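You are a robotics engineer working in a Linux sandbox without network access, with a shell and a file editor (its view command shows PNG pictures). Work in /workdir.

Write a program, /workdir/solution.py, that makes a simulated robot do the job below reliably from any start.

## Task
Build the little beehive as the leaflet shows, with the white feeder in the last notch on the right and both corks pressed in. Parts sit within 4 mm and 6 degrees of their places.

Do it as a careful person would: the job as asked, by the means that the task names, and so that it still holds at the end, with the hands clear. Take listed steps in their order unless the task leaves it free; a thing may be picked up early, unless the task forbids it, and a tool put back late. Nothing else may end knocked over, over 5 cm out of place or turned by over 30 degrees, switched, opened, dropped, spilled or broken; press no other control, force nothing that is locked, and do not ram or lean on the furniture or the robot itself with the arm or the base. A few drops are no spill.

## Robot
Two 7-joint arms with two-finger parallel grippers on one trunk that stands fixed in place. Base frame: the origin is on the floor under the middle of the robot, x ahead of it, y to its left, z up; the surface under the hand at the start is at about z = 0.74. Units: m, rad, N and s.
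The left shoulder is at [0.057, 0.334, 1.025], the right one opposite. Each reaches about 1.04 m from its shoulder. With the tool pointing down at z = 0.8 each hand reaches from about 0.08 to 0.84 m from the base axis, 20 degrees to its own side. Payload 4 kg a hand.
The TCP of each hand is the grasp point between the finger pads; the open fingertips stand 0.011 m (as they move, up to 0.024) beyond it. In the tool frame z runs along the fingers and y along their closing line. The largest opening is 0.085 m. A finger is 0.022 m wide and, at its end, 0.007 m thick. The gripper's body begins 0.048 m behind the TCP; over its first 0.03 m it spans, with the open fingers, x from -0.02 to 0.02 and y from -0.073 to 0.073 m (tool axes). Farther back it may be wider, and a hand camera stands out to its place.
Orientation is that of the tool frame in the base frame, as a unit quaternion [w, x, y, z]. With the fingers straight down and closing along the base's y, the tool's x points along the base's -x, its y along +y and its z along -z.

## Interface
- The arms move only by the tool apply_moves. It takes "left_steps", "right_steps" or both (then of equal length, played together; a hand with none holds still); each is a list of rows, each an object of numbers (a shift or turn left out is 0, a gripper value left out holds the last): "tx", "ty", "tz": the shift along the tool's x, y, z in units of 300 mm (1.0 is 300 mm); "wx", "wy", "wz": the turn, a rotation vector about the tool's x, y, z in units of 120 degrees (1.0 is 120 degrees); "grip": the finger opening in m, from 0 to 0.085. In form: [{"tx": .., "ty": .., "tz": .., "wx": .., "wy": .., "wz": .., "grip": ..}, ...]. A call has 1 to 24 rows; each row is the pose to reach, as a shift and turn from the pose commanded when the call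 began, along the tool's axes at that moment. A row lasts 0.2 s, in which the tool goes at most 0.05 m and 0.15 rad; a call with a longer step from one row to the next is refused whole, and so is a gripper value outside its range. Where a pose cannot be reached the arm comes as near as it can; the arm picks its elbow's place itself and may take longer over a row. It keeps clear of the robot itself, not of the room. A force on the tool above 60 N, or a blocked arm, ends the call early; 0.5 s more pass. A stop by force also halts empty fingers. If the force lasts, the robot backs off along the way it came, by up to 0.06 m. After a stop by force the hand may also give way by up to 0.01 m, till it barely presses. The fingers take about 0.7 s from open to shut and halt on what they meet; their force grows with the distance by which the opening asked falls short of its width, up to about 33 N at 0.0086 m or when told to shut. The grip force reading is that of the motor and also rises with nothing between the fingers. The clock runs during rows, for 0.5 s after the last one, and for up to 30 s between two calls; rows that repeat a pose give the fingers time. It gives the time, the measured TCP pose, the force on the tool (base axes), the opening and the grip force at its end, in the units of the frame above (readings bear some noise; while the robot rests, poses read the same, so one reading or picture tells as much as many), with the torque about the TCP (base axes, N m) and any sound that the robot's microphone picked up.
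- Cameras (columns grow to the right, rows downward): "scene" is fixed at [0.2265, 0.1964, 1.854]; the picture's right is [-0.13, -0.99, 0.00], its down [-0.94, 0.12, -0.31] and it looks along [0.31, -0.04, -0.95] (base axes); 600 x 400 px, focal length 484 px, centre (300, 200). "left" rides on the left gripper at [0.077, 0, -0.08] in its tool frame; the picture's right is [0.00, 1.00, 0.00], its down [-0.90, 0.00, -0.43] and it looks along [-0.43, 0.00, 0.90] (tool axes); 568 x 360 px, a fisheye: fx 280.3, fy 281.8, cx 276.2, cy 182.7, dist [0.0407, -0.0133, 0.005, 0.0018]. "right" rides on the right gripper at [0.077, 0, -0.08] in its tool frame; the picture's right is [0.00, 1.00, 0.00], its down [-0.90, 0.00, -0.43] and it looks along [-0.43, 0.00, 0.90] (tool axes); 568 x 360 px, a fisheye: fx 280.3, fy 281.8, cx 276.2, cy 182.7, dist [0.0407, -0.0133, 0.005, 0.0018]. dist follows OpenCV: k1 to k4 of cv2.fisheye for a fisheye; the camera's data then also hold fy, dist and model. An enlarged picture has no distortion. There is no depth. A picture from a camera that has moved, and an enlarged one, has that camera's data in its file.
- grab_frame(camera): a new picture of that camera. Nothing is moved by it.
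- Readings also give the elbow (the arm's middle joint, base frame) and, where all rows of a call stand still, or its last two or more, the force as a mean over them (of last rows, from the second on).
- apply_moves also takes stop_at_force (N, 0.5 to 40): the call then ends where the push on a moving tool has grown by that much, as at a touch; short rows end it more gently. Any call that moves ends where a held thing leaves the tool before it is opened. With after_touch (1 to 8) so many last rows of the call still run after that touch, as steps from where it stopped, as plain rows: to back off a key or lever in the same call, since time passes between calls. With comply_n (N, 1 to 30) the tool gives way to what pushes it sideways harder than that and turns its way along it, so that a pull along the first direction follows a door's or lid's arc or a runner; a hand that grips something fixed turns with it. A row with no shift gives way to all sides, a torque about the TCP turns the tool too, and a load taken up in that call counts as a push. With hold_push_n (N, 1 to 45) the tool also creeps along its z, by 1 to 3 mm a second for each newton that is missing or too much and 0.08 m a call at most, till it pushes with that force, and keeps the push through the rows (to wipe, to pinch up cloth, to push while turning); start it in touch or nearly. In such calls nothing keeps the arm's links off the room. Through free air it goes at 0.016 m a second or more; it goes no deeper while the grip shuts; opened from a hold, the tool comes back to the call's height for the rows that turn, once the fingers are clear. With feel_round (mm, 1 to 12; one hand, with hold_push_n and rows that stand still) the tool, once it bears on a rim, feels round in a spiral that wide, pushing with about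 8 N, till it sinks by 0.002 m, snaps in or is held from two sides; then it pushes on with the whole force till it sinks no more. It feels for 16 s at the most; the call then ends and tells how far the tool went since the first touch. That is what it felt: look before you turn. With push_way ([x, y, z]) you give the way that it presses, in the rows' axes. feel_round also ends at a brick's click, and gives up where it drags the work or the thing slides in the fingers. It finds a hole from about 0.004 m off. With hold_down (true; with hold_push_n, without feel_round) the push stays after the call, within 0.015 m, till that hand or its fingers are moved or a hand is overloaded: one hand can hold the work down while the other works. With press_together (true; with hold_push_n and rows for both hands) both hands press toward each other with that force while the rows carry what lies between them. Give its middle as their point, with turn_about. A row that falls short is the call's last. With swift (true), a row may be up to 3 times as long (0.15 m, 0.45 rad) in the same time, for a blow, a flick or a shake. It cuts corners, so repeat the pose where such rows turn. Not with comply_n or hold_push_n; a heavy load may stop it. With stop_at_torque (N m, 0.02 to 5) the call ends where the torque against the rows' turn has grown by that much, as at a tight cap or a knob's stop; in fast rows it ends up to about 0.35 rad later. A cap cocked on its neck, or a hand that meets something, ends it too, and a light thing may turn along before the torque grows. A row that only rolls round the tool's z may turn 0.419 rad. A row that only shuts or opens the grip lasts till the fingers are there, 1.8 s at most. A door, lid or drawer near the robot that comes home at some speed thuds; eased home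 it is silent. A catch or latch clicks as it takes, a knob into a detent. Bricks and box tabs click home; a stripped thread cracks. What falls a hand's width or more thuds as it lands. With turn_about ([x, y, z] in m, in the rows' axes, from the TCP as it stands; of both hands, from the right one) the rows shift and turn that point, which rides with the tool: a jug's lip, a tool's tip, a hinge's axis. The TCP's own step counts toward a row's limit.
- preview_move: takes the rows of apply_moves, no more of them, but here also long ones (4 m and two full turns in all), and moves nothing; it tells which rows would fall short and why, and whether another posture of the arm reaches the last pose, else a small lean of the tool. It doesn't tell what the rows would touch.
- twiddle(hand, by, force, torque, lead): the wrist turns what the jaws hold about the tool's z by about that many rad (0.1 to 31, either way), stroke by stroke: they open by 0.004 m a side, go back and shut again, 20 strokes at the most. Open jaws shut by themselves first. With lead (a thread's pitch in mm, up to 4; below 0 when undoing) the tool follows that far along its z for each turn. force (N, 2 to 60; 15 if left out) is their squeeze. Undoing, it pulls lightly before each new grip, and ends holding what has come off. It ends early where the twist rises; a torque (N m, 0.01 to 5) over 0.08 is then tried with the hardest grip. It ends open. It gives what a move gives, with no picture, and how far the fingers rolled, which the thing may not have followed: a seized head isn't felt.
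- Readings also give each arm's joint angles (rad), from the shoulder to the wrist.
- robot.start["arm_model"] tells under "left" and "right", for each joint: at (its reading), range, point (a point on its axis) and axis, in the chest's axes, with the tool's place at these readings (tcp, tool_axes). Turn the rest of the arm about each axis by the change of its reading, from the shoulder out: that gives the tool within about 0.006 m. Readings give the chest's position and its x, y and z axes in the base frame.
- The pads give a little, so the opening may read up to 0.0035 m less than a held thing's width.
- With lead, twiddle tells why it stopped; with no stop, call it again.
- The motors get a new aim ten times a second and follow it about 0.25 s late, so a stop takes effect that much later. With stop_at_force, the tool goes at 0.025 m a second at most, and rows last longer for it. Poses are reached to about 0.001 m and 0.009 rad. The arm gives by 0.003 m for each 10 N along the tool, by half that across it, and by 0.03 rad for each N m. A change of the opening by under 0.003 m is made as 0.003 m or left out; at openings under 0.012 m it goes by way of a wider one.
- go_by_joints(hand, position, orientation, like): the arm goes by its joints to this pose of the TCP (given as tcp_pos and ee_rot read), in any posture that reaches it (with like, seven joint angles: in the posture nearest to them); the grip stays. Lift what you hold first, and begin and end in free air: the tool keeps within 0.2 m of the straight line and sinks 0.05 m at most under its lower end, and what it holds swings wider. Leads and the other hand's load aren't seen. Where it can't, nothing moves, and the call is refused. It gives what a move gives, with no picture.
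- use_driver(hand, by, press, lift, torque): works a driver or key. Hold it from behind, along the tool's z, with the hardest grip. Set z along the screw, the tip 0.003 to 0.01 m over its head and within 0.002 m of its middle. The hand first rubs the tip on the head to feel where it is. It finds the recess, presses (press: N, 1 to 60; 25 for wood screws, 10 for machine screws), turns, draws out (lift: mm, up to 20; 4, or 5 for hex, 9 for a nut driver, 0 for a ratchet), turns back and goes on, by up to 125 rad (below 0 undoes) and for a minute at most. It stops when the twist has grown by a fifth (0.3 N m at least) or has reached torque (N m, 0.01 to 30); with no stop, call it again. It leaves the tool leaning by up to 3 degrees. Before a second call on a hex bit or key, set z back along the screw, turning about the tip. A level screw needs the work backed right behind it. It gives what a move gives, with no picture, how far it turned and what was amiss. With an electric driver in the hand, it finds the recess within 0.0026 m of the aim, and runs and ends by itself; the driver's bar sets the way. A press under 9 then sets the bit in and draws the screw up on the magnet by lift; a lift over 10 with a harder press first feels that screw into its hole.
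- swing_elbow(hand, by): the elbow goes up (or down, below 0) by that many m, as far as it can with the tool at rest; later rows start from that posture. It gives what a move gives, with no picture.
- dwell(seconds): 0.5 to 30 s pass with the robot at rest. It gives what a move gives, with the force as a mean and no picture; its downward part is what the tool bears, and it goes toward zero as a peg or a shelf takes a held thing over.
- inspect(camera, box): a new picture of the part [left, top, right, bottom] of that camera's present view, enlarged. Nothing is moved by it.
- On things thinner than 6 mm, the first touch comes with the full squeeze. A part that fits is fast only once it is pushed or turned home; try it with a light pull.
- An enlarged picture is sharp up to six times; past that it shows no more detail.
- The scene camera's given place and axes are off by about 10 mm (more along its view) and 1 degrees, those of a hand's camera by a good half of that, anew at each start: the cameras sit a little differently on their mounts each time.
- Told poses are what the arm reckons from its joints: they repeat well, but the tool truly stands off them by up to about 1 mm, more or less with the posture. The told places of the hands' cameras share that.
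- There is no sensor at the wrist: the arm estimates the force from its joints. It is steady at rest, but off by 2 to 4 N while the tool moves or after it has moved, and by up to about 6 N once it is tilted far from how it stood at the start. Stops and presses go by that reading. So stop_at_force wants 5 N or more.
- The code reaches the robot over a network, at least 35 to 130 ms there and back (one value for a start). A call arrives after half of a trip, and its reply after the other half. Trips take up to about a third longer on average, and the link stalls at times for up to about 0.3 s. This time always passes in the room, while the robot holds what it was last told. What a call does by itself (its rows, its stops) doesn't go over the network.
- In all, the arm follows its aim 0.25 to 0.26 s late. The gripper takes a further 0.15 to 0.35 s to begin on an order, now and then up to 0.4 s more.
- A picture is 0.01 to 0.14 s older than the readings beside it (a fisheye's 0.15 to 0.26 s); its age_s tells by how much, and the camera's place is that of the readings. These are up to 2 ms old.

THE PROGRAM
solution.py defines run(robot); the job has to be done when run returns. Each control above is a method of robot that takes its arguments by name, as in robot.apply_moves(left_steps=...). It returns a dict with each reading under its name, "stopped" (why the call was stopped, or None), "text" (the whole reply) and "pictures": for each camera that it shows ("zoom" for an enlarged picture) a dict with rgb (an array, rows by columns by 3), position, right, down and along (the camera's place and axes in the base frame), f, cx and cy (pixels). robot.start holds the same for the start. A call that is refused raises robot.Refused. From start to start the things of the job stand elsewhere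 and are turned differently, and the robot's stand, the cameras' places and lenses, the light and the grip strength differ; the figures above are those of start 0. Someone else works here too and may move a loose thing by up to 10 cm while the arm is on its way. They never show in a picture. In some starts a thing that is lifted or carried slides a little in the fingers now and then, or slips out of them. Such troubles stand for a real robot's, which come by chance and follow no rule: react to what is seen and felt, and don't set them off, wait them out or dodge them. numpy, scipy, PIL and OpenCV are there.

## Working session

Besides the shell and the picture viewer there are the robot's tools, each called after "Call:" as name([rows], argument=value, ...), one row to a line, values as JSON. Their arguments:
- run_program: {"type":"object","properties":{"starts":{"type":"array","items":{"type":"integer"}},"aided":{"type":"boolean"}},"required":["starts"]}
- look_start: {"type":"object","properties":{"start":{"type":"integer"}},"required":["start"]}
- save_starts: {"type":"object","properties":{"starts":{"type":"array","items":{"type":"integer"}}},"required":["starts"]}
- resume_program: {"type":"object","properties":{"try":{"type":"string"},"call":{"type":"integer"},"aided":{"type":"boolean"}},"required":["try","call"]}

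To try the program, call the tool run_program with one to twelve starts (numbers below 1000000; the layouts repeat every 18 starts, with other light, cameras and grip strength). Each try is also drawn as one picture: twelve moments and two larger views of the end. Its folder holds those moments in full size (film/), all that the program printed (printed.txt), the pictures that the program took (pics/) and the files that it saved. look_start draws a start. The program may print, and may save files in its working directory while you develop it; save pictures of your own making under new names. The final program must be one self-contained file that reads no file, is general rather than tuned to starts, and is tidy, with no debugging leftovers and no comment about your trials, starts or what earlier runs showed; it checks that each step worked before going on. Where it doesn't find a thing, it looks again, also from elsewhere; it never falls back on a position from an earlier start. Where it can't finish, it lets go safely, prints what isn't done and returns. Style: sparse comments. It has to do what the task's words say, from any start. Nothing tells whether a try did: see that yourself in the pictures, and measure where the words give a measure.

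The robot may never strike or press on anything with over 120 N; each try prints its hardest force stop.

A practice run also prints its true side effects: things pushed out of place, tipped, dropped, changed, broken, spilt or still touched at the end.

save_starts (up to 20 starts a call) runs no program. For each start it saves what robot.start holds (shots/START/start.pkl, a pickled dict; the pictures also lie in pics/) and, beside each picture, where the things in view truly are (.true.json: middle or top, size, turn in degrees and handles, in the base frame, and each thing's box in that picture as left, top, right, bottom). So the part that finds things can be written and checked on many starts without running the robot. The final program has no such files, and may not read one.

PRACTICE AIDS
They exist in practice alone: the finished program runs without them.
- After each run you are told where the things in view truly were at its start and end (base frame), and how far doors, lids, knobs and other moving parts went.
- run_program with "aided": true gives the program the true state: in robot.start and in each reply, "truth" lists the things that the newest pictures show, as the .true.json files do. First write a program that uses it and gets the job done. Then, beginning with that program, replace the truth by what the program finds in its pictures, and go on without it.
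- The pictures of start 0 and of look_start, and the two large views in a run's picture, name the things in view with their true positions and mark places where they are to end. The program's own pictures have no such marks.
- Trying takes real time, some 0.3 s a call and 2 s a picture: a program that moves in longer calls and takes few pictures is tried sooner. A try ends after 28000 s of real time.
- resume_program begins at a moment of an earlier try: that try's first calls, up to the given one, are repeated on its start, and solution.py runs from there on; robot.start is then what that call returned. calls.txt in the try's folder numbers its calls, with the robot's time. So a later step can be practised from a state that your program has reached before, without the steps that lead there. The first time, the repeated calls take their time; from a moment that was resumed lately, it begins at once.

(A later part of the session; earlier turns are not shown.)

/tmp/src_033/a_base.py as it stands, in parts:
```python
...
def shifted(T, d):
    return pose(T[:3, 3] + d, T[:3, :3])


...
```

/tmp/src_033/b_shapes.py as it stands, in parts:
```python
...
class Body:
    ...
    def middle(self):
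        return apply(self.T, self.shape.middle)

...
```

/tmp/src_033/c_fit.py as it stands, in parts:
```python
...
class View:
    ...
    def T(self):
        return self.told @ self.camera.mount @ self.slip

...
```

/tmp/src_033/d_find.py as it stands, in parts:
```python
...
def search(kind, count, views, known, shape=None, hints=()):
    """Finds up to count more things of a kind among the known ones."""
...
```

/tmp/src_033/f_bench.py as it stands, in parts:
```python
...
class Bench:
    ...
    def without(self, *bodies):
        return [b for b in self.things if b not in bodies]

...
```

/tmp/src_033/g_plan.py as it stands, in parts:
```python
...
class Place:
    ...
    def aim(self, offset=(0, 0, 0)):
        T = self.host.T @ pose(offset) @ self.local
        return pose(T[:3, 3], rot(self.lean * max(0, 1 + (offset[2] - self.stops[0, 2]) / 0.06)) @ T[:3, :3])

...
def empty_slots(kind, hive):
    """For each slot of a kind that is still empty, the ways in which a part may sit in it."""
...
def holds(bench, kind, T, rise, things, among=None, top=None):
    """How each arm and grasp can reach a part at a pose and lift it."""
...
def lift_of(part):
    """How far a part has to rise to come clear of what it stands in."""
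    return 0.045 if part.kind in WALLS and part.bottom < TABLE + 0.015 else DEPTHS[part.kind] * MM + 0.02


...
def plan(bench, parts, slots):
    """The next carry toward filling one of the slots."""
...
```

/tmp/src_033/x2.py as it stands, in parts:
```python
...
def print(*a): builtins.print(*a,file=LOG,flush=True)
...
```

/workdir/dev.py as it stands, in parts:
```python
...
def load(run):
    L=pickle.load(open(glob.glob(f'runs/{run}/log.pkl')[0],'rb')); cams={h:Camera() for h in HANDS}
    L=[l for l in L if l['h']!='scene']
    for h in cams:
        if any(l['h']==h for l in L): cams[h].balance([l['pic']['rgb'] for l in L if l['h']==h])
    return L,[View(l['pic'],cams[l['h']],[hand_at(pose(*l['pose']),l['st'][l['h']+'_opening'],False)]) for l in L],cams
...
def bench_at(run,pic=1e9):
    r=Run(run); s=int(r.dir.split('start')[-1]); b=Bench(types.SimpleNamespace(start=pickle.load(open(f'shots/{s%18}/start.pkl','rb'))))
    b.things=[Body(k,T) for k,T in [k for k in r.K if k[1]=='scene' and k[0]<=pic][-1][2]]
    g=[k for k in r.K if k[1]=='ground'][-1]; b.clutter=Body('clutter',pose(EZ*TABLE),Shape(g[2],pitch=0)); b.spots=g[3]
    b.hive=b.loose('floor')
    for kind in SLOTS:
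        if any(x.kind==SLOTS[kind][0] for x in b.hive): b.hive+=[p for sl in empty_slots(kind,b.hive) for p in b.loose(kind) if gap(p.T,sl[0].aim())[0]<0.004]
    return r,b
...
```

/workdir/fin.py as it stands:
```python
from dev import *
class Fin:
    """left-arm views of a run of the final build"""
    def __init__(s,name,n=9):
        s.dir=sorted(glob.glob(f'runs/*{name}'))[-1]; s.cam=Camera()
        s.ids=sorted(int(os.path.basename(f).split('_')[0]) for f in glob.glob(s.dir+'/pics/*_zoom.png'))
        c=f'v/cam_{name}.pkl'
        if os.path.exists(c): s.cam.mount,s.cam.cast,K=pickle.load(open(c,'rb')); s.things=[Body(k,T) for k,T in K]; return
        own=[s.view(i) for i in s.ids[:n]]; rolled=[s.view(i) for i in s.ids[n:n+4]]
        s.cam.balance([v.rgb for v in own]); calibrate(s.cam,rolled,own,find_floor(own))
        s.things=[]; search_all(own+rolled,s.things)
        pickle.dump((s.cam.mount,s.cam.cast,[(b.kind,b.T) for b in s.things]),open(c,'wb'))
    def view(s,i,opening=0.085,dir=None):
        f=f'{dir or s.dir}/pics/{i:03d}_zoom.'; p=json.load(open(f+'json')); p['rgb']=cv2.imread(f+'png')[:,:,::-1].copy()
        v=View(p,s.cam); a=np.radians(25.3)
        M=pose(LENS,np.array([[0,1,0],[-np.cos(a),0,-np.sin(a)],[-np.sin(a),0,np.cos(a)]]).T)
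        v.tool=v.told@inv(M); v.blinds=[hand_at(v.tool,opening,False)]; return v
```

View /workdir/v/m.png

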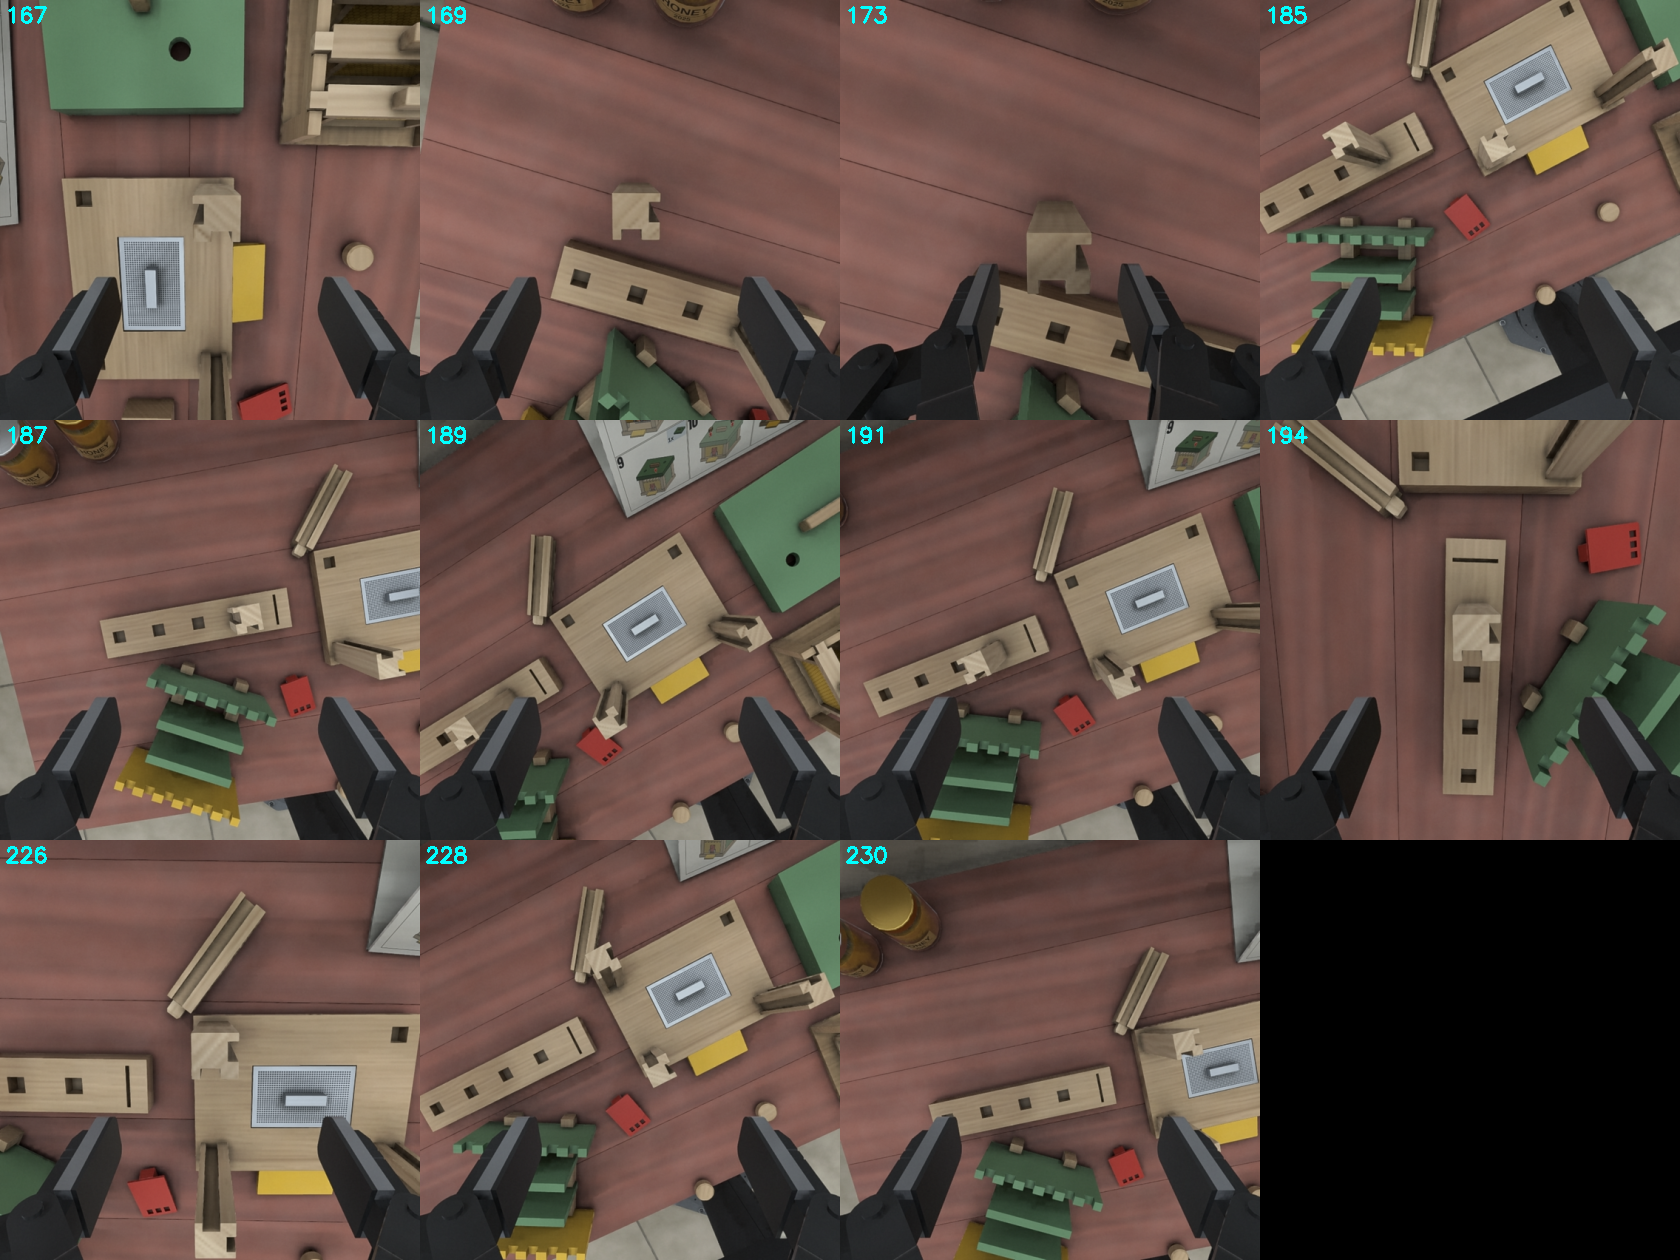

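```bash
cd /workdir && ls && cat dev.py && cat build.sh && cat ed.py && ls src && sed -n 1,200p t15.py
```

```text
__pycache__
build.sh
cs.py
dev.py
e1.py
e2.py
e3.py
e4.py
e5.py
e6.py
e7.py
e8.py
e9.py
ed.py
ends.py
fin.py
ih.py
lg.sh
lg2.sh
meas.py
mock.py
mont.py
mounts.pkl
mounts0.pkl
ov.py
pics
runs
sheet.py
shots
solution.py
src
start0
t1.py
t10.py
t11.py
t12.py
t13.py
t14.py
t15.py
t16.py
t17.py
t18.py
t19.py
t2.py
t20.py
t21.py
t22.py
t23.py
t24.py
t25.py
t26.py
t27.py
t28.py
t29.py
t3.py
t30.py
t31.py
t32.py
t33.py
t34.py
t35.py
t36.py
t37.py
t38.py
t39.py
t4.py
t40.py
t41.py
t42.py
t43.py
t44.py
t45.py
t46.py
t47.py
t48.py
t49.py
t5.py
t50.py
t51.py
t52.py
t53.py
t54.py
t55.py
t56.py
t57.py
t58.py
t59.py
t6.py
t60.py
t61.py
t62.py
t63.py
t64.py
t65.py
t66.py
t67.py
t68.py
t69.py
t7.py
t70.py
t71.py
t72.py
t73.py
t8.py
t80.py
t81.py
t82.py
t83.py
t84.py
t85.py
t86.py
t87.py
t8b.py
t9.py
th0.pkl
tt.py
v
zm.py
zz.py
import pickle,glob,sys,json,os
os.environ['OMP_NUM_THREADS']=os.environ['OPENBLAS_NUM_THREADS']='1'
VERB=True
def note(*a):
    if VERB: print(*a)
def keep(*a): pass
def trace(*a): pass
for _n in['a_base','b_shapes','b2_kit','c_fit','d_find','e_arm','f_bench','g_plan','h_build']:
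    if os.path.exists(f'src/{_n}.py'): exec(compile(open(f'src/{_n}.py').read(),f'src/{_n}.py','exec'))
cv2.setNumThreads(1)
_m=open('meas.py').read(); exec(_m[_m.index('def bundle'):_m.index('def rests')])
np.set_printoptions(precision=2,suppress=True,linewidth=200,legacy='1.25')
def load(run):
    L=pickle.load(open(glob.glob(f'runs/{run}/log.pkl')[0],'rb')); cams={h:Camera() for h in HANDS}
    L=[l for l in L if l['h']!='scene']
    for h in cams:
        if any(l['h']==h for l in L): cams[h].balance([l['pic']['rgb'] for l in L if l['h']==h])
    return L,[View(l['pic'],cams[l['h']],[hand_at(pose(*l['pose']),l['st'][l['h']+'_opening'],False)]) for l in L],cams
class Run:
    def __init__(s,name):
        s.dir=sorted(glob.glob(f'runs/*{name}'))[-1]; s.K=[]; f=open(s.dir+'/keep.pkl','rb')
        while True:
            try: s.K.append(pickle.load(f))
            except EOFError: break
        s.cams={h:Camera() for h in HANDS}; s.meta=[k for k in s.K if k[1]=='view']
        for k in s.K:
            if k[1]=='camera': s.cams[k[2]].mount,s.cams[k[2]].cast=k[3:5]
        s.files=sorted(glob.glob(s.dir+'/pics/*_zoom.png'),key=lambda f:int(os.path.basename(f).split('_')[0]))
    def view(s,i):
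        p=json.load(open(s.files[i][:-3]+'json')); p['rgb']=cv2.imread(s.files[i])[:,:,::-1].copy(); m=s.meta[i]
        v=View(p,s.cams[m[2]],[hand_at(m[3],m[4],False)]); v.tool=m[3]; return v
def dataset(l):
    if l in(1,4,6,12,14,17):
        L,V,cams=load(f'007_start{l}'); M=pickle.load(open('mounts.pkl','rb'))
        for h in cams: cams[h].mount=M[l][h]
        return V
    r=Run(f'011_start{108+l}'); return [r.view(i) for i in range(21)]
def drawb(v,bodies):
    im=v.rgb.copy()
    for b in bodies:
        P=apply(b.T,b.shape.edge)
        for u in v.project(P[v.sees(P,bodies)]): cv2.circle(im,tuple((u*16).round().astype(int)),10,(0,0,255),-1,cv2.LINE_AA,4)
    return im
def truth(s):
    T={}
    for c in['scene','left','right']:
        for t in json.load(open(f'shots/{s%18}/pics/000_{c}.true.json'))['things']: T[(t['name'],tuple(t['centre']))]=t
    return list(T.values())
NAMES={'hive floor':'floor','floor screen':'screen','corner post':'post','hive side':'side','hive back':'back','hive front':'front','entrance gate':'gate','comb frame':'frame'}
PAL=np.array([[120,60,60],[230,200,150],[0,160,0],[255,220,0],[255,0,0],[255,255,255],[0,0,0],[0,200,255],[255,0,255]],np.uint8)
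def topview(bodies,n=0.33,spots=()):
    im=np.full((int(1000*n),int(1400*n),3),255,np.uint8)
    P=lambda p:np.c_[(0.75-p[:,1]),(1.1-p[:,0])]*1000*n
    for p in P(np.array(spots).reshape(-1,3)): im[int(p[1])%im.shape[0],int(p[0])%im.shape[1]]=0
    boxes=[(c[:,2].max(),c,col,b.kind) for b in bodies for c,col in zip(apply(b.T,b.shape.corners),b.shape.colours)]
    for z,c,col,k in sorted(boxes,key=lambda x:x[0]):
        g=int(220-(z-TABLE)*500); rgb={WOOD:(220,180,120),GREEN:(0,140,0),YELLOW:(240,200,0),RED:(255,0,0),WHITE:(170,220,255)}.get(col,(g,g,g))
        if k in('post','cork'): rgb=(130,60,0)
        cv2.fillConvexPoly(im,cv2.convexHull(P(c).round().astype(np.int32)),rgb)
    return im
def scene(s):
    K,cl,spots=pickle.load(open(f'v/known{s}.pkl','rb'))
    return [Body(k,T) for k,T in K],Body('clutter',pose(EZ*TABLE),Shape(cl,pitch=0)),spots
import types
def bench_at(run,pic=1e9):
    r=Run(run); s=int(r.dir.split('start')[-1]); b=Bench(types.SimpleNamespace(start=pickle.load(open(f'shots/{s%18}/start.pkl','rb'))))
    b.things=[Body(k,T) for k,T in [k for k in r.K if k[1]=='scene' and k[0]<=pic][-1][2]]
    g=[k for k in r.K if k[1]=='ground'][-1]; b.clutter=Body('clutter',pose(EZ*TABLE),Shape(g[2],pitch=0)); b.spots=g[3]
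    b.hive=b.loose('floor')
    for kind in SLOTS:
        if any(x.kind==SLOTS[kind][0] for x in b.hive): b.hive+=[p for sl in empty_slots(kind,b.hive) for p in b.loose(kind) if gap(p.T,sl[0].aim())[0]<0.004]
    return r,b
def wrap(a): return (a + np.pi) % (2 * np.pi) - np.pi
def zoom(v,b,size=190,others=()):
    c=v.project(b.middle+b.T[:3,2]*0.0); k=568/size; M=np.array([[k,0,284-k*c[0]],[0,k,284-k*c[1]]]); im=cv2.warpAffine(v.rgb,M,(568,568),flags=cv2.INTER_CUBIC)
    P=apply(b.T,b.shape.edge)
    for u in v.project(P[v.sees(P,[b,*others])]): cv2.circle(im,tuple(((M@np.r_[u,1])*16).round().astype(int)),16,(0,0,255),-1,cv2.LINE_AA,4)
    return im
def shown(A, B): return ((A[:3, 3] - B[:3, 3]) * 1000).round(1), np.degrees(rotvec(A @ inv(B))).round(1)
#!/bin/bash
# build.sh dev|final [modules]
mode=$1; shift
mods=${@:-a_base b_shapes b2_kit c_fit d_find e_arm f_bench g_plan h_build}
if [ $mode = dev ]; then (for m in $mods z_dev; do cat src/$m.py; done) > solution.py
else (for m in $mods; do cat src/$m.py; done) | grep -v '# DEV' > solution.py; fi
python3 -m py_compile solution.py && wc -l solution.py
def sub(f,a,b,n=1):
    p=f'/workdir/src/{f}.py'; s=open(p).read()
    assert s.count(a)>=1,(f,a[:60])
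    assert n==0 or s.count(a)==n,(f,s.count(a),a[:60])
    open(p,'w').write(s.replace(a,b))
def cut(f,a,z,b):
    "replace from a up to (not including) z"
    p=f'/workdir/src/{f}.py'; s=open(p).read(); assert s.count(a)==1,(f,s.count(a),a)
    i=s.index(a); j=s.index(z,i+1) if z else len(s)
    open(p,'w').write(s[:i]+b+s[j:])
a_base.py
b2_kit.py
b_shapes.py
c_fit.py
d_find.py
dev0.py
e_arm.py
f_bench.py
f_survey.py
g_plan.py
h_build.py
m0.py
x1.py
x2.py
x3.py
x4.py
z_dev.py
z_drop.py
z_test.py
z_test2.py
# whole job on the kinematic mock, with perfect vision
import os
os.environ['OMP_NUM_THREADS']=os.environ['OPENBLAS_NUM_THREADS']='1'
from mock import *
import time
for s in map(int,sys.argv[1:]):
    G=program(); t0=time.time(); out=[]
    def note(*a):
        if os.environ.get('V') and a[0]=='JOB': print(*a)
        if a[0] in('TROUBLE','RETRY','DRAG','REFUSED','CRASH'): out.append(' '.join(map(str,a)))
    G['note']=note; G['keep']=lambda *a:0
    def survey(b):
        K,cl,b.spots=pickle.load(open(f'/workdir/v/known{s}.pkl','rb'))
        for a in b.arms: n=len(b.look_from(a,G['LOOKOUTS'][a.name])); assert n==len(G['LOOKOUTS'][a.name]),n
        b.things=[G['Body'](k,T) for k,T in K]; b.clutter=G['Body']('clutter',G['pose']([0,0,.74]),G['Shape'](cl,pitch=0)); b.hive=b.loose('floor')
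    def settle(b,*a): b.quality=.9; return b
    def refit(be,*a,**k): be.body.quality=.9
    def sits(c): pass
    G['Bench'].survey=survey; G['settle']=settle; G['refit']=refit; G['absent']=lambda *a:False; G['Bench'].recount=lambda *a,**k:0; G['Carry'].check_seat=sits; G['Bench'].find_anew=lambda *a:0
    take=G['Carry'].take; grip=G['Arm'].grip; W=[0]
    def take2(c): W[0]=c.grasp.width; take(c); W[0]=0
    G['Carry'].take=take2; G['Arm'].grip=lambda a,o:grip(a,o or W[0])
    dc=G['push_clear']
    def drag(b,p):
        dc(b,p); p.T=G['shifted'](p.T,np.array(out[-1].split('[')[1][:-1].split(),float))
    G['push_clear']=drag
    m=Mock(s,G); G['run'](m); print(s,round(m.st['clock']),round(time.time()-t0),{o:out.count(o) for o in out},flush=True)
```

```bash
cd /workdir && sed -n 829,1118p solution.py
```

```text
# ---------------------------------------------------------------- finding the things

COUNTS = {"floor": 1, "roof": 1, "screen": 1, "stand": 1, "feeder": 1, "frame": 5, "front": 1, "rack": 1, "back": 1,
          "side": 2, "strip": 1, "gate": 1, "post": 4, "cork": 2}
WALLS, HANGERS, FIXTURES = ("side", "back", "front"), ("frame", "feeder"), ("stand", "rack", "strip")
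HOLDS = [*(("stand", kind, at(x, 0, 96)) for kind in HANGERS for x in range(-100, 101, 40)),
         *(("rack", kind, at(0, y, 6)) for kind in WALLS for y in (-75, -25, 25, 75)),
         *(("strip", "post", at(x, 0, 30)) for x in STRIP_SOCKETS),
         ("strip", "gate", at(STRIP_SLOT - 1.55, 0, 5, PI / 2))]
LEVEL = (0.005, 0.005, 0.001, 0.004, 0.004, 0.05)
FREE = (0.005, 0.005, 0.005, 0.08, 0.08, 0.08)
CLOSE, SEEN, SURE = 0.4, 0.48, 0.66


def spins(count, span=2 * PI, tilt=(0, 0, 0)):
    return [rot(EZ * span * k / count) @ rot(tilt) for k in range(count)]


def resting(shape, rotations, height=0):
    return [pose(np.r_[-(R @ shape.middle)[:2], TABLE + height * MM - (shape.corners @ R[2]).min()], R) for R in rotations]


def usual_rests(kind, shape):
    rotations = {"post": spins(6, PI / 2) + spins(30, PI, EX * PI / 2), "cork": spins(1), "floor": spins(90),
                 "gate": spins(24, tilt=-EX * PI / 2) + spins(24, tilt=EX * 1.29) + spins(24, tilt=EY * PI / 2),
                 "stand": spins(90)}.get(kind, spins(45, PI))
    return resting(shape, rotations, 6 if kind in WALLS else 16 if kind in HANGERS else 0)


def odd_rests(kind, shape):
    if kind == "cork":
        tumbles = spins(1) + spins(12, tilt=EX) + spins(12, tilt=EX * PI / 2) + spins(1, tilt=EX * PI)
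        return resting(shape, tumbles) + resting(shape, spins(1), RIDGE)
    if kind not in ("post", "gate"):
        return []
    leans = [R @ roll for tilt in np.arange(0.17, 1.6, 0.17) for R in spins(int(30 * np.sin(tilt)), tilt=EX * tilt)
             for roll in (spins(2, PI / 2) if kind == "post" else spins(2))]
    return resting(shape, leans) + resting(shape, spins(30, tilt=EX * PI / 2), DECK)


def guesses(kind, known):
    """Poses that follow from a known holder, or from the things in it."""
    return ([b.T @ T for holder, part, T in HOLDS if part == kind for b in known if b.kind == holder]
            + [levelled(b.T @ inv(T))
               for holder, part, T in HOLDS if holder == kind != "strip" for b in known if b.kind == part])


def look_alikes(body):
    """Poses in which the body has much the same outline."""
    def about(R, *point):
        return at(*point) @ pose(R=R) @ inv(at(*point))
    flip = rot(EX * PI)
    if body.kind == "post":
        turns = [F @ pose(R=R) for F in (np.eye(4), about(flip, 0, 0, 60), about(flip, 0, 0, 53)) for R in spins(4)]
    elif body.kind == "gate":
        turns = [about(F @ R, 0, -1.5, 34) for F in (np.eye(3), flip) for R in spins(2)]
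    elif body.kind == "side":
        turns = [about(flip if body.T[2, 2] < 0 else np.eye(3), 0, 0, 50)]
    elif body.kind in WALLS and body.T[2, 2] < 0.9:
        turns = [about(F @ R, 0, 0, 50) for F in (np.eye(3), flip) for R in spins(1 + (body.kind == "front"))]
    else:
        turns = [pose(R=R) for R in spins(2 if body.kind in ("floor", "front", "strip", "stand") else 1)]
    return [shifted(body.T @ T, EZ * (body.bottom - body.put(body.T @ T).bottom)) for T in turns]


def belief_in(body, free=False):
    if free:
        return Belief(body, FREE)
    if body.kind in WALLS:
        return Belief(body, (0.005, 0.005, 0.001, 0.08, 0.004, 0.05), body.T[:3, :3], body.T[:3, 3])
    return Belief(body, (0.005, 0.005, 0.001, 0.02, 0.02, 0.08) if body.kind in ("post", "gate") else LEVEL)


def nearby(body, others, far=0.12):
    return [b for b in others if b is not body and norm(b.middle - body.middle) < b.shape.radius + body.shape.radius + far]


def telltale(body, views, others):
    """How well the pictures bear out the landing board, which tells the floor's front from its back."""
    if body.kind != "floor":
        return 0.0
    points = apply(body.T, SHAPES["floor"].face[SHAPES["floor"].tint == YELLOW])
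    votes = np.concatenate([v.tinted(points[None], YELLOW)[0][v.sees(points, [body, *others])] for v in views])
    return (votes - 0.3).sum() / (len(votes) + 10)


def first_tries(body, free):
    """Poses to start a fit from, where one start can lead astray."""
    if body.kind == "cork":
        place = np.r_[body.middle[:2], body.bottom - TABLE]
        return [body.T] + [shifted(T, place) for T in odd_rests("cork", body.shape)[:-1]] * free
    twist = 0.07 * EX if body.kind in WALLS else 0.5 * EZ if free or body.kind == "post" and body.T[2, 2] > 0.9 else None
    return [body.T] if twist is None else [body.T, body.T @ turn(twist), body.T @ turn(-twist)]


def unrolled(T, before):
    """A round body's pose, rolled so that its x axis is level, or as it was before if the body stands on end."""
    z = T[:3, 2]
    x = unit(np.cross(EZ if abs(z[2]) < 0.94 else before[:3, 1], z))
    return pose(T[:3, 3], np.c_[x, np.cross(z, x), z])


def settle(body, views, others, wide=1.0, free=False):
    """Brings a rough pose onto the pictures, and picks the best of its look-alikes."""
    near = nearby(body, others)
    views = best_views(body, views, near, 5)
    shift, swing = wide * max(0.004, 0.06 * body.shape.radius), wide * np.clip(0.006 / body.shape.radius, 0.05, 0.15)
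    spread = np.array([shift, shift, 0, 0.07 * (body.kind in WALLS), 0, swing])
    if free:
        spread = np.array([shift, shift, shift, swing, swing, 0.25])
    elif body.kind == "post" and body.T[2, 2] > 0.9:
        spread[5] = 0.25
    trials = {}
    for start in first_tries(body, free):
        if any(trial.quality > SURE + 0.06 for trial in trials):
            break
        rough, axes = body.put(start), start[:3, :3] if free else rot(EZ * yaw_of(start))
        polish(rough, views, near, spread, axes, first=900)
        poses = look_alikes(rough) if quality(rough, views, near) > 0.2 else []
        for trial in map(body.put, poses):
            if len(poses) > 1:
                polish(trial, views, near, 0.4 * spread, axes, rounds=3)
            fit([belief_in(trial, free)], views, near, (2.5, 1.5, 1.2))
            marks = evidence(trial, views, near)
            trial.quality = marks.sum() / (len(marks) + 8)
            trials[trial] = (marks + 0.4 * telltale(trial, views, near) - 0.4).sum()
    best = max(trials, key=lambda t: (t.quality > CLOSE, trials[t]), default=body.put(body.T))
    body.T, body.quality = unrolled(best.T, body.T) if body.kind == "cork" else best.T, best.quality
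    if free and body.kind == "cork" and body.T[2, 2] > 0.75 and body.bottom < TABLE + 0.012:
        # On the table, a cork cannot stay slightly tilted.
        body.T = levelled(pose(body.middle, body.T[:3, :3]))
        return settle(body, views, others, 0.6)
    return body


def absent(body, views, others):
    """Whether the pictures show other colours where the body should be."""
    votes = [view.tinted(apply(body.T, body.shape.face[None, rows]), body.shape.tint[rows])[0]
             for view in views for rows in [view.faces_of(body, others)] if len(rows) > 15]
    return bool(votes) and np.concatenate(votes).mean() < 0.5 and quality(body, views, others) < 0.25


def clashes(body, others):
    points = thin(body.shape.face - 0.002 * body.shape.normal, 150)
    points = apply(body.T, points[points[:, 2] > 0.01] if body.kind == "cork" else points)
    for other in nearby(body, others, 0):
        local = apply(inv(other.T), points)
        alike = other.kind == body.kind or {other.kind, body.kind} <= {*WALLS} or {other.kind, body.kind} <= {*HANGERS}
        if alike and (np.abs(local - other.shape.middle) < other.shape.half).all(1).mean() > 0.15:
            return True
        if other.shape.inside(local).mean() > 0.15:
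            return True
    return body.bottom < TABLE - 0.005


def fallen(kind, views, known):
    """The likeliest poses of a part that may have come to rest anyhow."""
    shape = SHAPES[kind]
    poses = Wireframe(views, known, np.bitwise_or.reduce(shape.tint)).propose(shape, 400)
    trials = list(itertools.islice((Body(kind, T) for T in poses if not clashes(Body(kind, T), known)), 50))
    for trial in trials:
        near = nearby(trial, known)
        trial.quality = quality(trial, best_views(trial, views, near, 3), near)
    best = []
    for trial in sorted(trials, key=lambda t: -t.quality):
        if trial.quality > 0.25 and all(norm(trial.middle - other.middle) > 3 * MM for other in best):
            best.append(trial)
    return [trial.T for trial in best[:6]]


def search(kind, count, views, known, shape=None, hints=()):
    """Finds up to count more things of a kind among the known ones."""
    shape, trials = shape or SHAPES[kind], []

    def chosen(least):
        found = []
        for trial in sorted(trials, key=lambda t: -t.quality):
            if trial.quality > least and len(found) < count and not clashes(trial, found):
                found.append(trial)
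        return found

    def attempt(poses, wide=1.0, free=False):
        for T in poses:
            trial, others = Body(kind, T, shape), known + chosen(SURE)
            if len(chosen(SURE)) < count and not clashes(trial, others if wide < 1 else chosen(SURE)):
                if not clashes(settle(trial, views, others, wide, free), others):
                    trials.append(trial)
    attempt([b.T for b in hints if b.kind == kind] + guesses(kind, known), 0.6)
    for rests, free in ((usual_rests(kind, shape), False), (odd_rests(kind, shape), True)):
        if rests and len(chosen(SURE)) < count:
            space = ColourSpace(views, known + chosen(SURE), set(shape.tint.tolist()))
            attempt(space.propose(shape, rests, 2 * (count - len(chosen(SURE))) + 3), free=free)
    if len(chosen(SEEN + 0.08)) < count and kind not in ("floor", "cork", *FIXTURES):
        attempt(fallen(kind, views, known + chosen(SEEN + 0.08)), 0.6, True)
    return chosen(SEEN)


def align(views, known, built):
    """Evens out the arms' small errors between the pictures."""
    sure = [belief_in(b) for b in known if b.quality > SEEN and b.kind not in ("post", "gate") and b not in built]
    fit(sure, views, known, (3, 2, 1.5, 1.2), {view: (0.0015, 0.003) for view in views})


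def search_all(views, known, built=(), hints=()):
    """Adds what the pictures show of the missing things to the known ones."""
    def missing(kind):
        return COUNTS[kind] - sum(b.kind == kind for b in known)
    for kind in [*COUNTS, "rack", "stand", *WALLS, *HANGERS]:
        if kind == "stand" and missing(kind) and missing("frame") == 5 and missing("feeder"):
            hung = [Body("frame" if x < 100 else "feeder", at(x, 0, 96)) for x in range(-100, 101, 40)]
            load = [Body(kind, np.eye(4)), *hung]
            for stand in search(kind, 1, views, known, Group(load)):
                carry(load, stand.T)
                known += load
                for body in hung:
                    if settle(body, views, known, 0.3).quality < SEEN:
                        known.remove(body)
        if kind in ("front", "gate"):
            align(views, known, built)
        if missing(kind):
            known += search(kind, missing(kind), views, known, hints=hints)


def survey_ground(views, known):
    """Blocks round whatever else stands on or behind the table, and spots well inside the table's rim."""
    space = ColourSpace(views, known, {TOP, ANY}, 0.008)
    solid = (space.share[TOP][:5].mean(0) < 0.22) & (space.share[ANY][:5].min(0) > 0.5) & (space.inland > 0.01)
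    for body in known:
        local = apply(inv(body.T), space.spots(solid)) - body.shape.middle
        solid[solid] = (np.abs(local) > body.shape.half + 0.015).any(1)
    patches, count = ndimage.label(ndimage.binary_closing(ndimage.binary_opening(solid, np.ones((3, 3))), np.ones((7, 7))))
    boxes = block(OTHER, (space.spots(space.inland > 0)[:, 0].max() / MM + 10, 1400), 1000, (0, 350))
    for k in range(count):
        x, y, _ = space.spots(patches == k + 1).T / MM
        if np.ptp(y) < 220 or x.min() < np.median([b.middle[0] for b in known]) + 0.1:
            boxes += block(OTHER, (x.min() - 15, x.max() + 15), (y.min() - 15, y.max() + 15), (0, 150))
            continue
        # The wide one is the leaflet, which leans back.
        for row, step in itertools.product(np.arange(y.min(), y.max() + 30, 60), range(5)):
            foot = x[np.abs(y - row) < 40].min()
            boxes += block(OTHER, (foot + 30 * step, 1400), around(row, 30), (0, 55 * (step + 1)))
    lattice = np.zeros(solid.shape, bool)
    lattice[::4, ::4] = True
    return Body("clutter", pose(EZ * TABLE), Shape(boxes, pitch=0)), space.spots(lattice & (space.inland > 0.08))


def floor_in(view, T):
    """The floor's pose in the camera's own frame, if this picture shows it well."""
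    body = Body("floor", T)
    if view.sees(apply(T, thin(body.shape.face, 80)), []).mean() < 0.55:
        return None
    polish(body, [view], [], [0.009, 0.009, 0.004, 0, 0, 0.03], rounds=6, first=900)
    fit([Belief(body, [0.02] * 6)], [view], reaches=(4, 3, 2, 1.5, 1, 1))
    return inv(view.T) @ body.T if quality(body, [view]) > 0.55 else None


def find_floor(views):
    """A rough pose of the floor, from pictures whose cameras are not yet calibrated."""
    for T in ColourSpace(views, [], {WOOD, YELLOW}).propose(SHAPES["floor"], usual_rests("floor", SHAPES["floor"]), 3):
        for view in best_views(Body("floor", T), views, [], 3):
            seen = floor_in(view, T)
            if seen is not None:
                return max(look_alikes(Body("floor", view.T @ seen)), key=lambda P: telltale(Body("floor", P), views, []))
    return None


def calibrate(camera, rolled, others, floor):
    """Learns the camera's mount from pictures of the floor; those in rolled differ only by a roll of the wrist."""
    rolled, others = ([(v.told, T) for v in group for T in [floor_in(v, floor)] if T is not None]
                      for group in (rolled, others))
    if len(rolled) < 2:
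        return None

    def unpack(x):
        return (pose(x[:3], rot(x[3:6])), pose([x[6], x[7], TABLE], rot(EZ * x[8])), pose(x[9:12], rot(x[12:])))

    def misfit(x):
        mount, place, sag = unpack(x)
        errors = [x[:6] / 0.01, x[9:] / np.repeat([0.001, 0.003], 3)]
        for group, seen_at, doubt in ((rolled, place @ sag, (0.0002, 0.0015)), (others, place, (0.0015, 0.004))):
            for told, T in group:
                D = inv(seen_at) @ told @ mount @ T
                errors.append(np.r_[D[:3, 3], rotvec(D)] / np.repeat(doubt, 3))
        return np.concatenate(errors)
    start = np.r_[np.zeros(6), floor[:2, 3], yaw_of(floor), np.zeros(6)]
    result = least_squares(misfit, start, loss="soft_l1", x_scale=0.001)
    camera.mount, place, _ = unpack(result.x)
    return place
```

```bash
cd /workdir && cat > t88.py <<'EOF'
from fin import *
import time
f=Fin('033_start305')
print([(b.kind,b.middle.round(3).tolist()) for b in f.things])
r,b=bench_at('032_start287',25)
print([(x.kind,x.middle.round(3).tolist()) for x in b.things])
print(b.clutter.shape.lo*1000,b.clutter.shape.hi*1000)
V=[f.view(i) for i in (185,187,189,191)]
known=[x for x in f.things if x.kind not in('post','screen')]
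known+=search('post',4,V,known)
for p in known:
    if p.kind=='post': print(p.middle*1000,p.quality,p.T[:3,:3])
pickle.dump([(x.kind,x.T) for x in known],open('v/k305.pkl','wb'))
EOF
timeout 500 python3 t88.py
```

```text
calibrated 4 2 [   -3.7    -1.9    -1.9    -4.2    -2.8     0.9   670.5   -63.  -1553.     -0.1     0.2    -0.4     0.9    -1.3    -0.1] 0.41
search floor [0.86]
search roof [0.92]
search screen [0.85]
search stand []
search stand [0.58, 0.25]
search feeder [0.21, 0.28]
search frame [0.68, 0.31]
search front [0.79]
search rack []
search back [0.73]
search side [0.79, 0.76]
search strip [0.76]
search gate [0.91]
search post [0.81, 0.71, 0.79, 0.74]
search cork [0.91, 0.89]
search rack [0.28, 0.74]
search frame [0.28]
search feeder [0.21, 0.21, 0.26, 0.21]
[('floor', [0.652, -0.063, 0.753]), ('roof', [0.673, -0.37, 0.767]), ('screen', [0.444, 0.049, 0.749]), ('stand', [0.455, -0.341, 0.786]), ('frame', [0.457, -0.244, 0.802]), ('front', [0.444, 0.316, 0.795]), ('back', [0.578, 0.244, 0.795]), ('side', [0.535, 0.267, 0.795]), ('side', [0.49, 0.291, 0.795]), ('strip', [0.681, 0.251, 0.755]), ('gate', [0.534, 0.108, 0.743]), ('post', [0.68, 0.185, 0.823]), ('post', [0.742, 0.097, 0.807]), ('post', [0.763, 0.405, 0.807]), ('post', [0.778, 0.341, 0.807]), ('cork', [0.441, -0.097, 0.751]), ('cork', [0.362, 0.05, 0.751]), ('rack', [0.513, 0.279, 0.754])]
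[('screen', [0.441, 0.056, 0.751]), ('floor', [0.651, -0.063, 0.753]), ('roof', [0.672, -0.37, 0.766]), ('stand', [0.456, -0.344, 0.785]), ('frame', [0.456, -0.244, 0.804]), ('frame', [0.456, -0.284, 0.804]), ('frame', [0.456, -0.324, 0.804]), ('frame', [0.456, -0.364, 0.804]), ('frame', [0.456, -0.404, 0.804]), ('feeder', [0.455, -0.444, 0.804]), ('front', [0.442, 0.316, 0.796]), ('back', [0.577, 0.244, 0.796]), ('side', [0.533, 0.267, 0.796]), ('side', [0.489, 0.291, 0.796]), ('strip', [0.68, 0.251, 0.755]), ('gate', [0.533, 0.108, 0.743]), ('post', [0.74, 0.097, 0.807]), ('post', [0.679, 0.185, 0.823]), ('post', [0.762, 0.405, 0.807]), ('post', [0.777, 0.341, 0.807]), ('cork', [0.44, -0.097, 0.751]), ('cork', [0.361, 0.05, 0.751]), ('rack', [0.511, 0.279, 0.754])]
[[ 1062. -1000.     0.]
 [  804.  -580.     0.]
 [  834.  -580.     0.]
 [  864.  -580.     0.]
 [  894.  -580.     0.]
 [  924.  -580.     0.]
 [  804.  -520.     0.]
 [  834.  -520.     0.]
 [  864.  -520.     0.]
 [  894.  -520.     0.]
 [  924.  -520.     0.]
 [  812.  -460.     0.]
 [  842.  -460.     0.]
 [  872.  -460.     0.]
 [  902.  -460.     0.]
 [  932.  -460.     0.]
 [  812.  -400.     0.]
 [  842.  -400.     0.]
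 [  872.  -400.     0.]
 [  902.  -400.     0.]
 [  932.  -400.     0.]
 [  820.  -340.     0.]
 [  850.  -340.     0.]
 [  880.  -340.     0.]
 [  910.  -340.     0.]
 [  940.  -340.     0.]
 [  820.  -280.     0.]
 [  850.  -280.     0.]
 [  880.  -280.     0.]
 [  910.  -280.     0.]
 [  940.  -280.     0.]
 [  828.  -220.     0.]
 [  858.  -220.     0.]
 [  888.  -220.     0.]
 [  918.  -220.     0.]
 [  948.  -220.     0.]
 [  828.  -160.     0.]
 [  858.  -160.     0.]
 [  888.  -160.     0.]
 [  918.  -160.     0.]
 [  948.  -160.     0.]
 [  941.   315.     0.]
 [  925.   419.     0.]] [[1400. 1000.  350.]
 [1400. -520.   55.]
 [1400. -520.  110.]
 [1400. -520.  165.]
 [1400. -520.  220.]
 [1400. -520.  275.]
 [1400. -460.   55.]
 [1400. -460.  110.]
 [1400. -460.  165.]
 [1400. -460.  220.]
 [1400. -460.  275.]
 [1400. -400.   55.]
 [1400. -400.  110.]
 [1400. -400.  165.]
 [1400. -400.  220.]
 [1400. -400.  275.]
 [1400. -340.   55.]
 [1400. -340.  110.]
 [1400. -340.  165.]
 [1400. -340.  220.]
 [1400. -340.  275.]
 [1400. -280.   55.]
 [1400. -280.  110.]
 [1400. -280.  165.]
 [1400. -280.  220.]
 [1400. -280.  275.]
 [1400. -220.   55.]
 [1400. -220.  110.]
 [1400. -220.  165.]
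 [1400. -220.  220.]
 [1400. -220.  275.]
 [1400. -160.   55.]
 [1400. -160.  110.]
 [1400. -160.  165.]
 [1400. -160.  220.]
 [1400. -160.  275.]
 [1400. -100.   55.]
 [1400. -100.  110.]
 [1400. -100.  165.]
 [1400. -100.  220.]
 [1400. -100.  275.]
 [1043.  385.  150.]
 [1035.  489.  150.]]
search post [0.24, 0.81, 0.81, 0.5, 0.49, 0.36, 0.6, 0.53, 0.74]
[811.26  39.09 754.52] 0.8133878849729997 [[ 0.   0.6  0.8]
 [-0.   0.8 -0.6]
 [-1.  -0.   0. ]]
[681.11 184.44 822.78] 0.8111335496259192 [[ 0.02  1.   -0.01]
 [-1.    0.02  0.  ]
 [ 0.    0.01  1.  ]]
[600.82  32.78 818.41] 0.7411368132075451 [[-0.01 -1.   -0.  ]
 [ 1.   -0.01  0.  ]
 [-0.   -0.    1.  ]]
[579.81 559.08 784.32] 0.5958512767307304 [[-0.66  0.    0.75]
 [-0.45 -0.8  -0.4 ]
 [ 0.6  -0.61  0.53]]
```

```bash
cd /workdir && cat > t89.py <<'EOF'
from dev import *
import time
def scene305(third=True):
    r,b=bench_at('032_start287',25)
    K=pickle.load(open('v/k305.pkl','rb'))
    lying=Body('post',shifted([T for k,T in K if k=='post'][0],np.array([-0.0015,0,0.0005])))
    standing=[x for x in b.things if x.kind=='post'][1]
    b.things=[x for x in b.things if x.kind not in('post','screen')]
    floor=b.hive[0]; b.hive=[floor]
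    b.hive.append(Body('screen',empty_slots('screen',b.hive)[0][0].aim()))
    for sl in empty_slots('post',b.hive):
        T=sl[0].aim()
        if T[0,3]<0.65 or (third and T[1,3]>0): b.hive.append(Body('post',T))
    b.things+=b.hive[1:]+[lying]+([] if third else [standing])
    return b,lying
if __name__=='__main__':
  for third in (False,True):
    b,p=scene305(third)
    t=time.time(); H=holds(b,'post',p.T,lift_of(p),b.without(p))
    print(third,len(H),time.time()-t)
    for (a,g),h in H.items(): print('  ',a.name,round(h.cost,2),g.T[:3,3]*1000,(p.T@g.T)[:3,2],(p.T@g.T)[:3,0],g.rough)
    H=holds(b,'post',p.T,lift_of(p),[]); print('free',len(H))
    for (a,g),h in H.items(): print('  ',a.name,round(h.cost,2),g.T[:3,3]*1000,(p.T@g.T)[:3,2],(p.T@g.T)[:3,0],g.rough)
    t=time.time(); j=plan(b,[p],empty_slots('post',b.hive)); print('job',j and (j.cost,j.arm.name,j.place.host.kind,j.place.aim()),time.time()-t)
EOF
timeout 550 python3 t89.py
```

```text
False 8 0.8646843433380127
   left 1.47 [-17.38   0.    84.97] [ 0.4  -0.3  -0.86] [-0.69  0.52 -0.5 ] False
   left 1.43 [-17.38   0.    84.97] [ 0.4  -0.3  -0.86] [ 0.69 -0.52  0.5 ] False
   left 1.6 [-17.38   0.    44.97] [ 0.4  -0.3  -0.86] [ 0.69 -0.52  0.5 ] False
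   left 5.21 [-20.34  -4.32  48.3 ] [ 0.45 -0.11 -0.89] [ 0.67 -0.61  0.42] True
   left 5.84 [-20.34  -4.32  48.3 ] [ 0.45 -0.11 -0.89] [-0.67  0.61 -0.42] True
   left 5.29 [-20.34   4.32  48.3 ] [ 0.23 -0.41 -0.88] [ 0.78 -0.47  0.42] True
   right 6.47 [-20.8  -9.7  58. ] [ 0.25  0.33 -0.91] [ 0.8 -0.6  0. ] True
   right 6.47 [-20.8  -9.7  58. ] [ 0.25  0.33 -0.91] [-0.8  0.6 -0. ] True
free 14
   left 1.47 [-17.38   0.    84.97] [ 0.4  -0.3  -0.86] [-0.69  0.52 -0.5 ] False
   left 1.43 [-17.38   0.    84.97] [ 0.4  -0.3  -0.86] [ 0.69 -0.52  0.5 ] False
   left 1.83 [-14.19   0.    80.81] [ 0.57 -0.43 -0.7 ] [-0.57  0.42 -0.71] False
   left 1.83 [-14.19   0.    80.81] [ 0.57 -0.43 -0.7 ] [ 0.57 -0.42  0.71] False
   left 1.65 [-17.38   0.    44.97] [ 0.4  -0.3  -0.86] [-0.69  0.52 -0.5 ] False
   left 1.6 [-17.38   0.    44.97] [ 0.4  -0.3  -0.86] [ 0.69 -0.52  0.5 ] False
   left 2.04 [-14.19   0.    40.81] [ 0.57 -0.43 -0.7 ] [-0.57  0.42 -0.71] False
   left 2.04 [-14.19   0.    40.81] [ 0.57 -0.43 -0.7 ] [ 0.57 -0.42  0.71] False
   left 5.21 [-20.34  -4.32  48.3 ] [ 0.45 -0.11 -0.89] [ 0.67 -0.61  0.42] True
   left 5.84 [-20.34  -4.32  48.3 ] [ 0.45 -0.11 -0.89] [-0.67  0.61 -0.42] True
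   left 5.29 [-20.34   4.32  48.3 ] [ 0.23 -0.41 -0.88] [ 0.78 -0.47  0.42] True
   left 5.29 [-20.34   4.32  48.3 ] [ 0.23 -0.41 -0.88] [-0.78  0.47 -0.42] True
   right 5.96 [-20.8  -9.7  58. ] [ 0.25  0.33 -0.91] [ 0.8 -0.6  0. ] True
   right 5.96 [-20.8  -9.7  58. ] [ 0.25  0.33 -0.91] [-0.8  0.6 -0. ] True
job (6.376420157995323, 'left', 'table', array([[-0.  ,  0.99,  0.14,  0.44],
       [-0.  ,  0.14, -0.99,  0.2 ],
       [-1.  , -0.  ,  0.  ,  0.76],
       [ 0.  ,  0.  ,  0.  ,  1.  ]])) 5.61639666557312
True 0 0.3839707374572754
free 14
   left 1.47 [-17.38   0.    84.97] [ 0.4  -0.3  -0.86] [-0.69  0.52 -0.5 ] False
   left 1.43 [-17.38   0.    84.97] [ 0.4  -0.3  -0.86] [ 0.69 -0.52  0.5 ] False
   left 1.83 [-14.19   0.    80.81] [ 0.57 -0.43 -0.7 ] [-0.57  0.42 -0.71] False
   left 1.83 [-14.19   0.    80.81] [ 0.57 -0.43 -0.7 ] [ 0.57 -0.42  0.71] False
   left 1.65 [-17.38   0.    44.97] [ 0.4  -0.3  -0.86] [-0.69  0.52 -0.5 ] False
   left 1.6 [-17.38   0.    44.97] [ 0.4  -0.3  -0.86] [ 0.69 -0.52  0.5 ] False
   left 2.04 [-14.19   0.    40.81] [ 0.57 -0.43 -0.7 ] [-0.57  0.42 -0.71] False
   left 2.04 [-14.19   0.    40.81] [ 0.57 -0.43 -0.7 ] [ 0.57 -0.42  0.71] False
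   left 5.21 [-20.34  -4.32  48.3 ] [ 0.45 -0.11 -0.89] [ 0.67 -0.61  0.42] True
   left 5.84 [-20.34  -4.32  48.3 ] [ 0.45 -0.11 -0.89] [-0.67  0.61 -0.42] True
   left 5.29 [-20.34   4.32  48.3 ] [ 0.23 -0.41 -0.88] [ 0.78 -0.47  0.42] True
   left 5.29 [-20.34   4.32  48.3 ] [ 0.23 -0.41 -0.88] [-0.78  0.47 -0.42] True
   right 5.96 [-20.8  -9.7  58. ] [ 0.25  0.33 -0.91] [ 0.8 -0.6  0. ] True
   right 5.96 [-20.8  -9.7  58. ] [ 0.25  0.33 -0.91] [-0.8  0.6 -0. ] True
job None 0.9077112674713135
```

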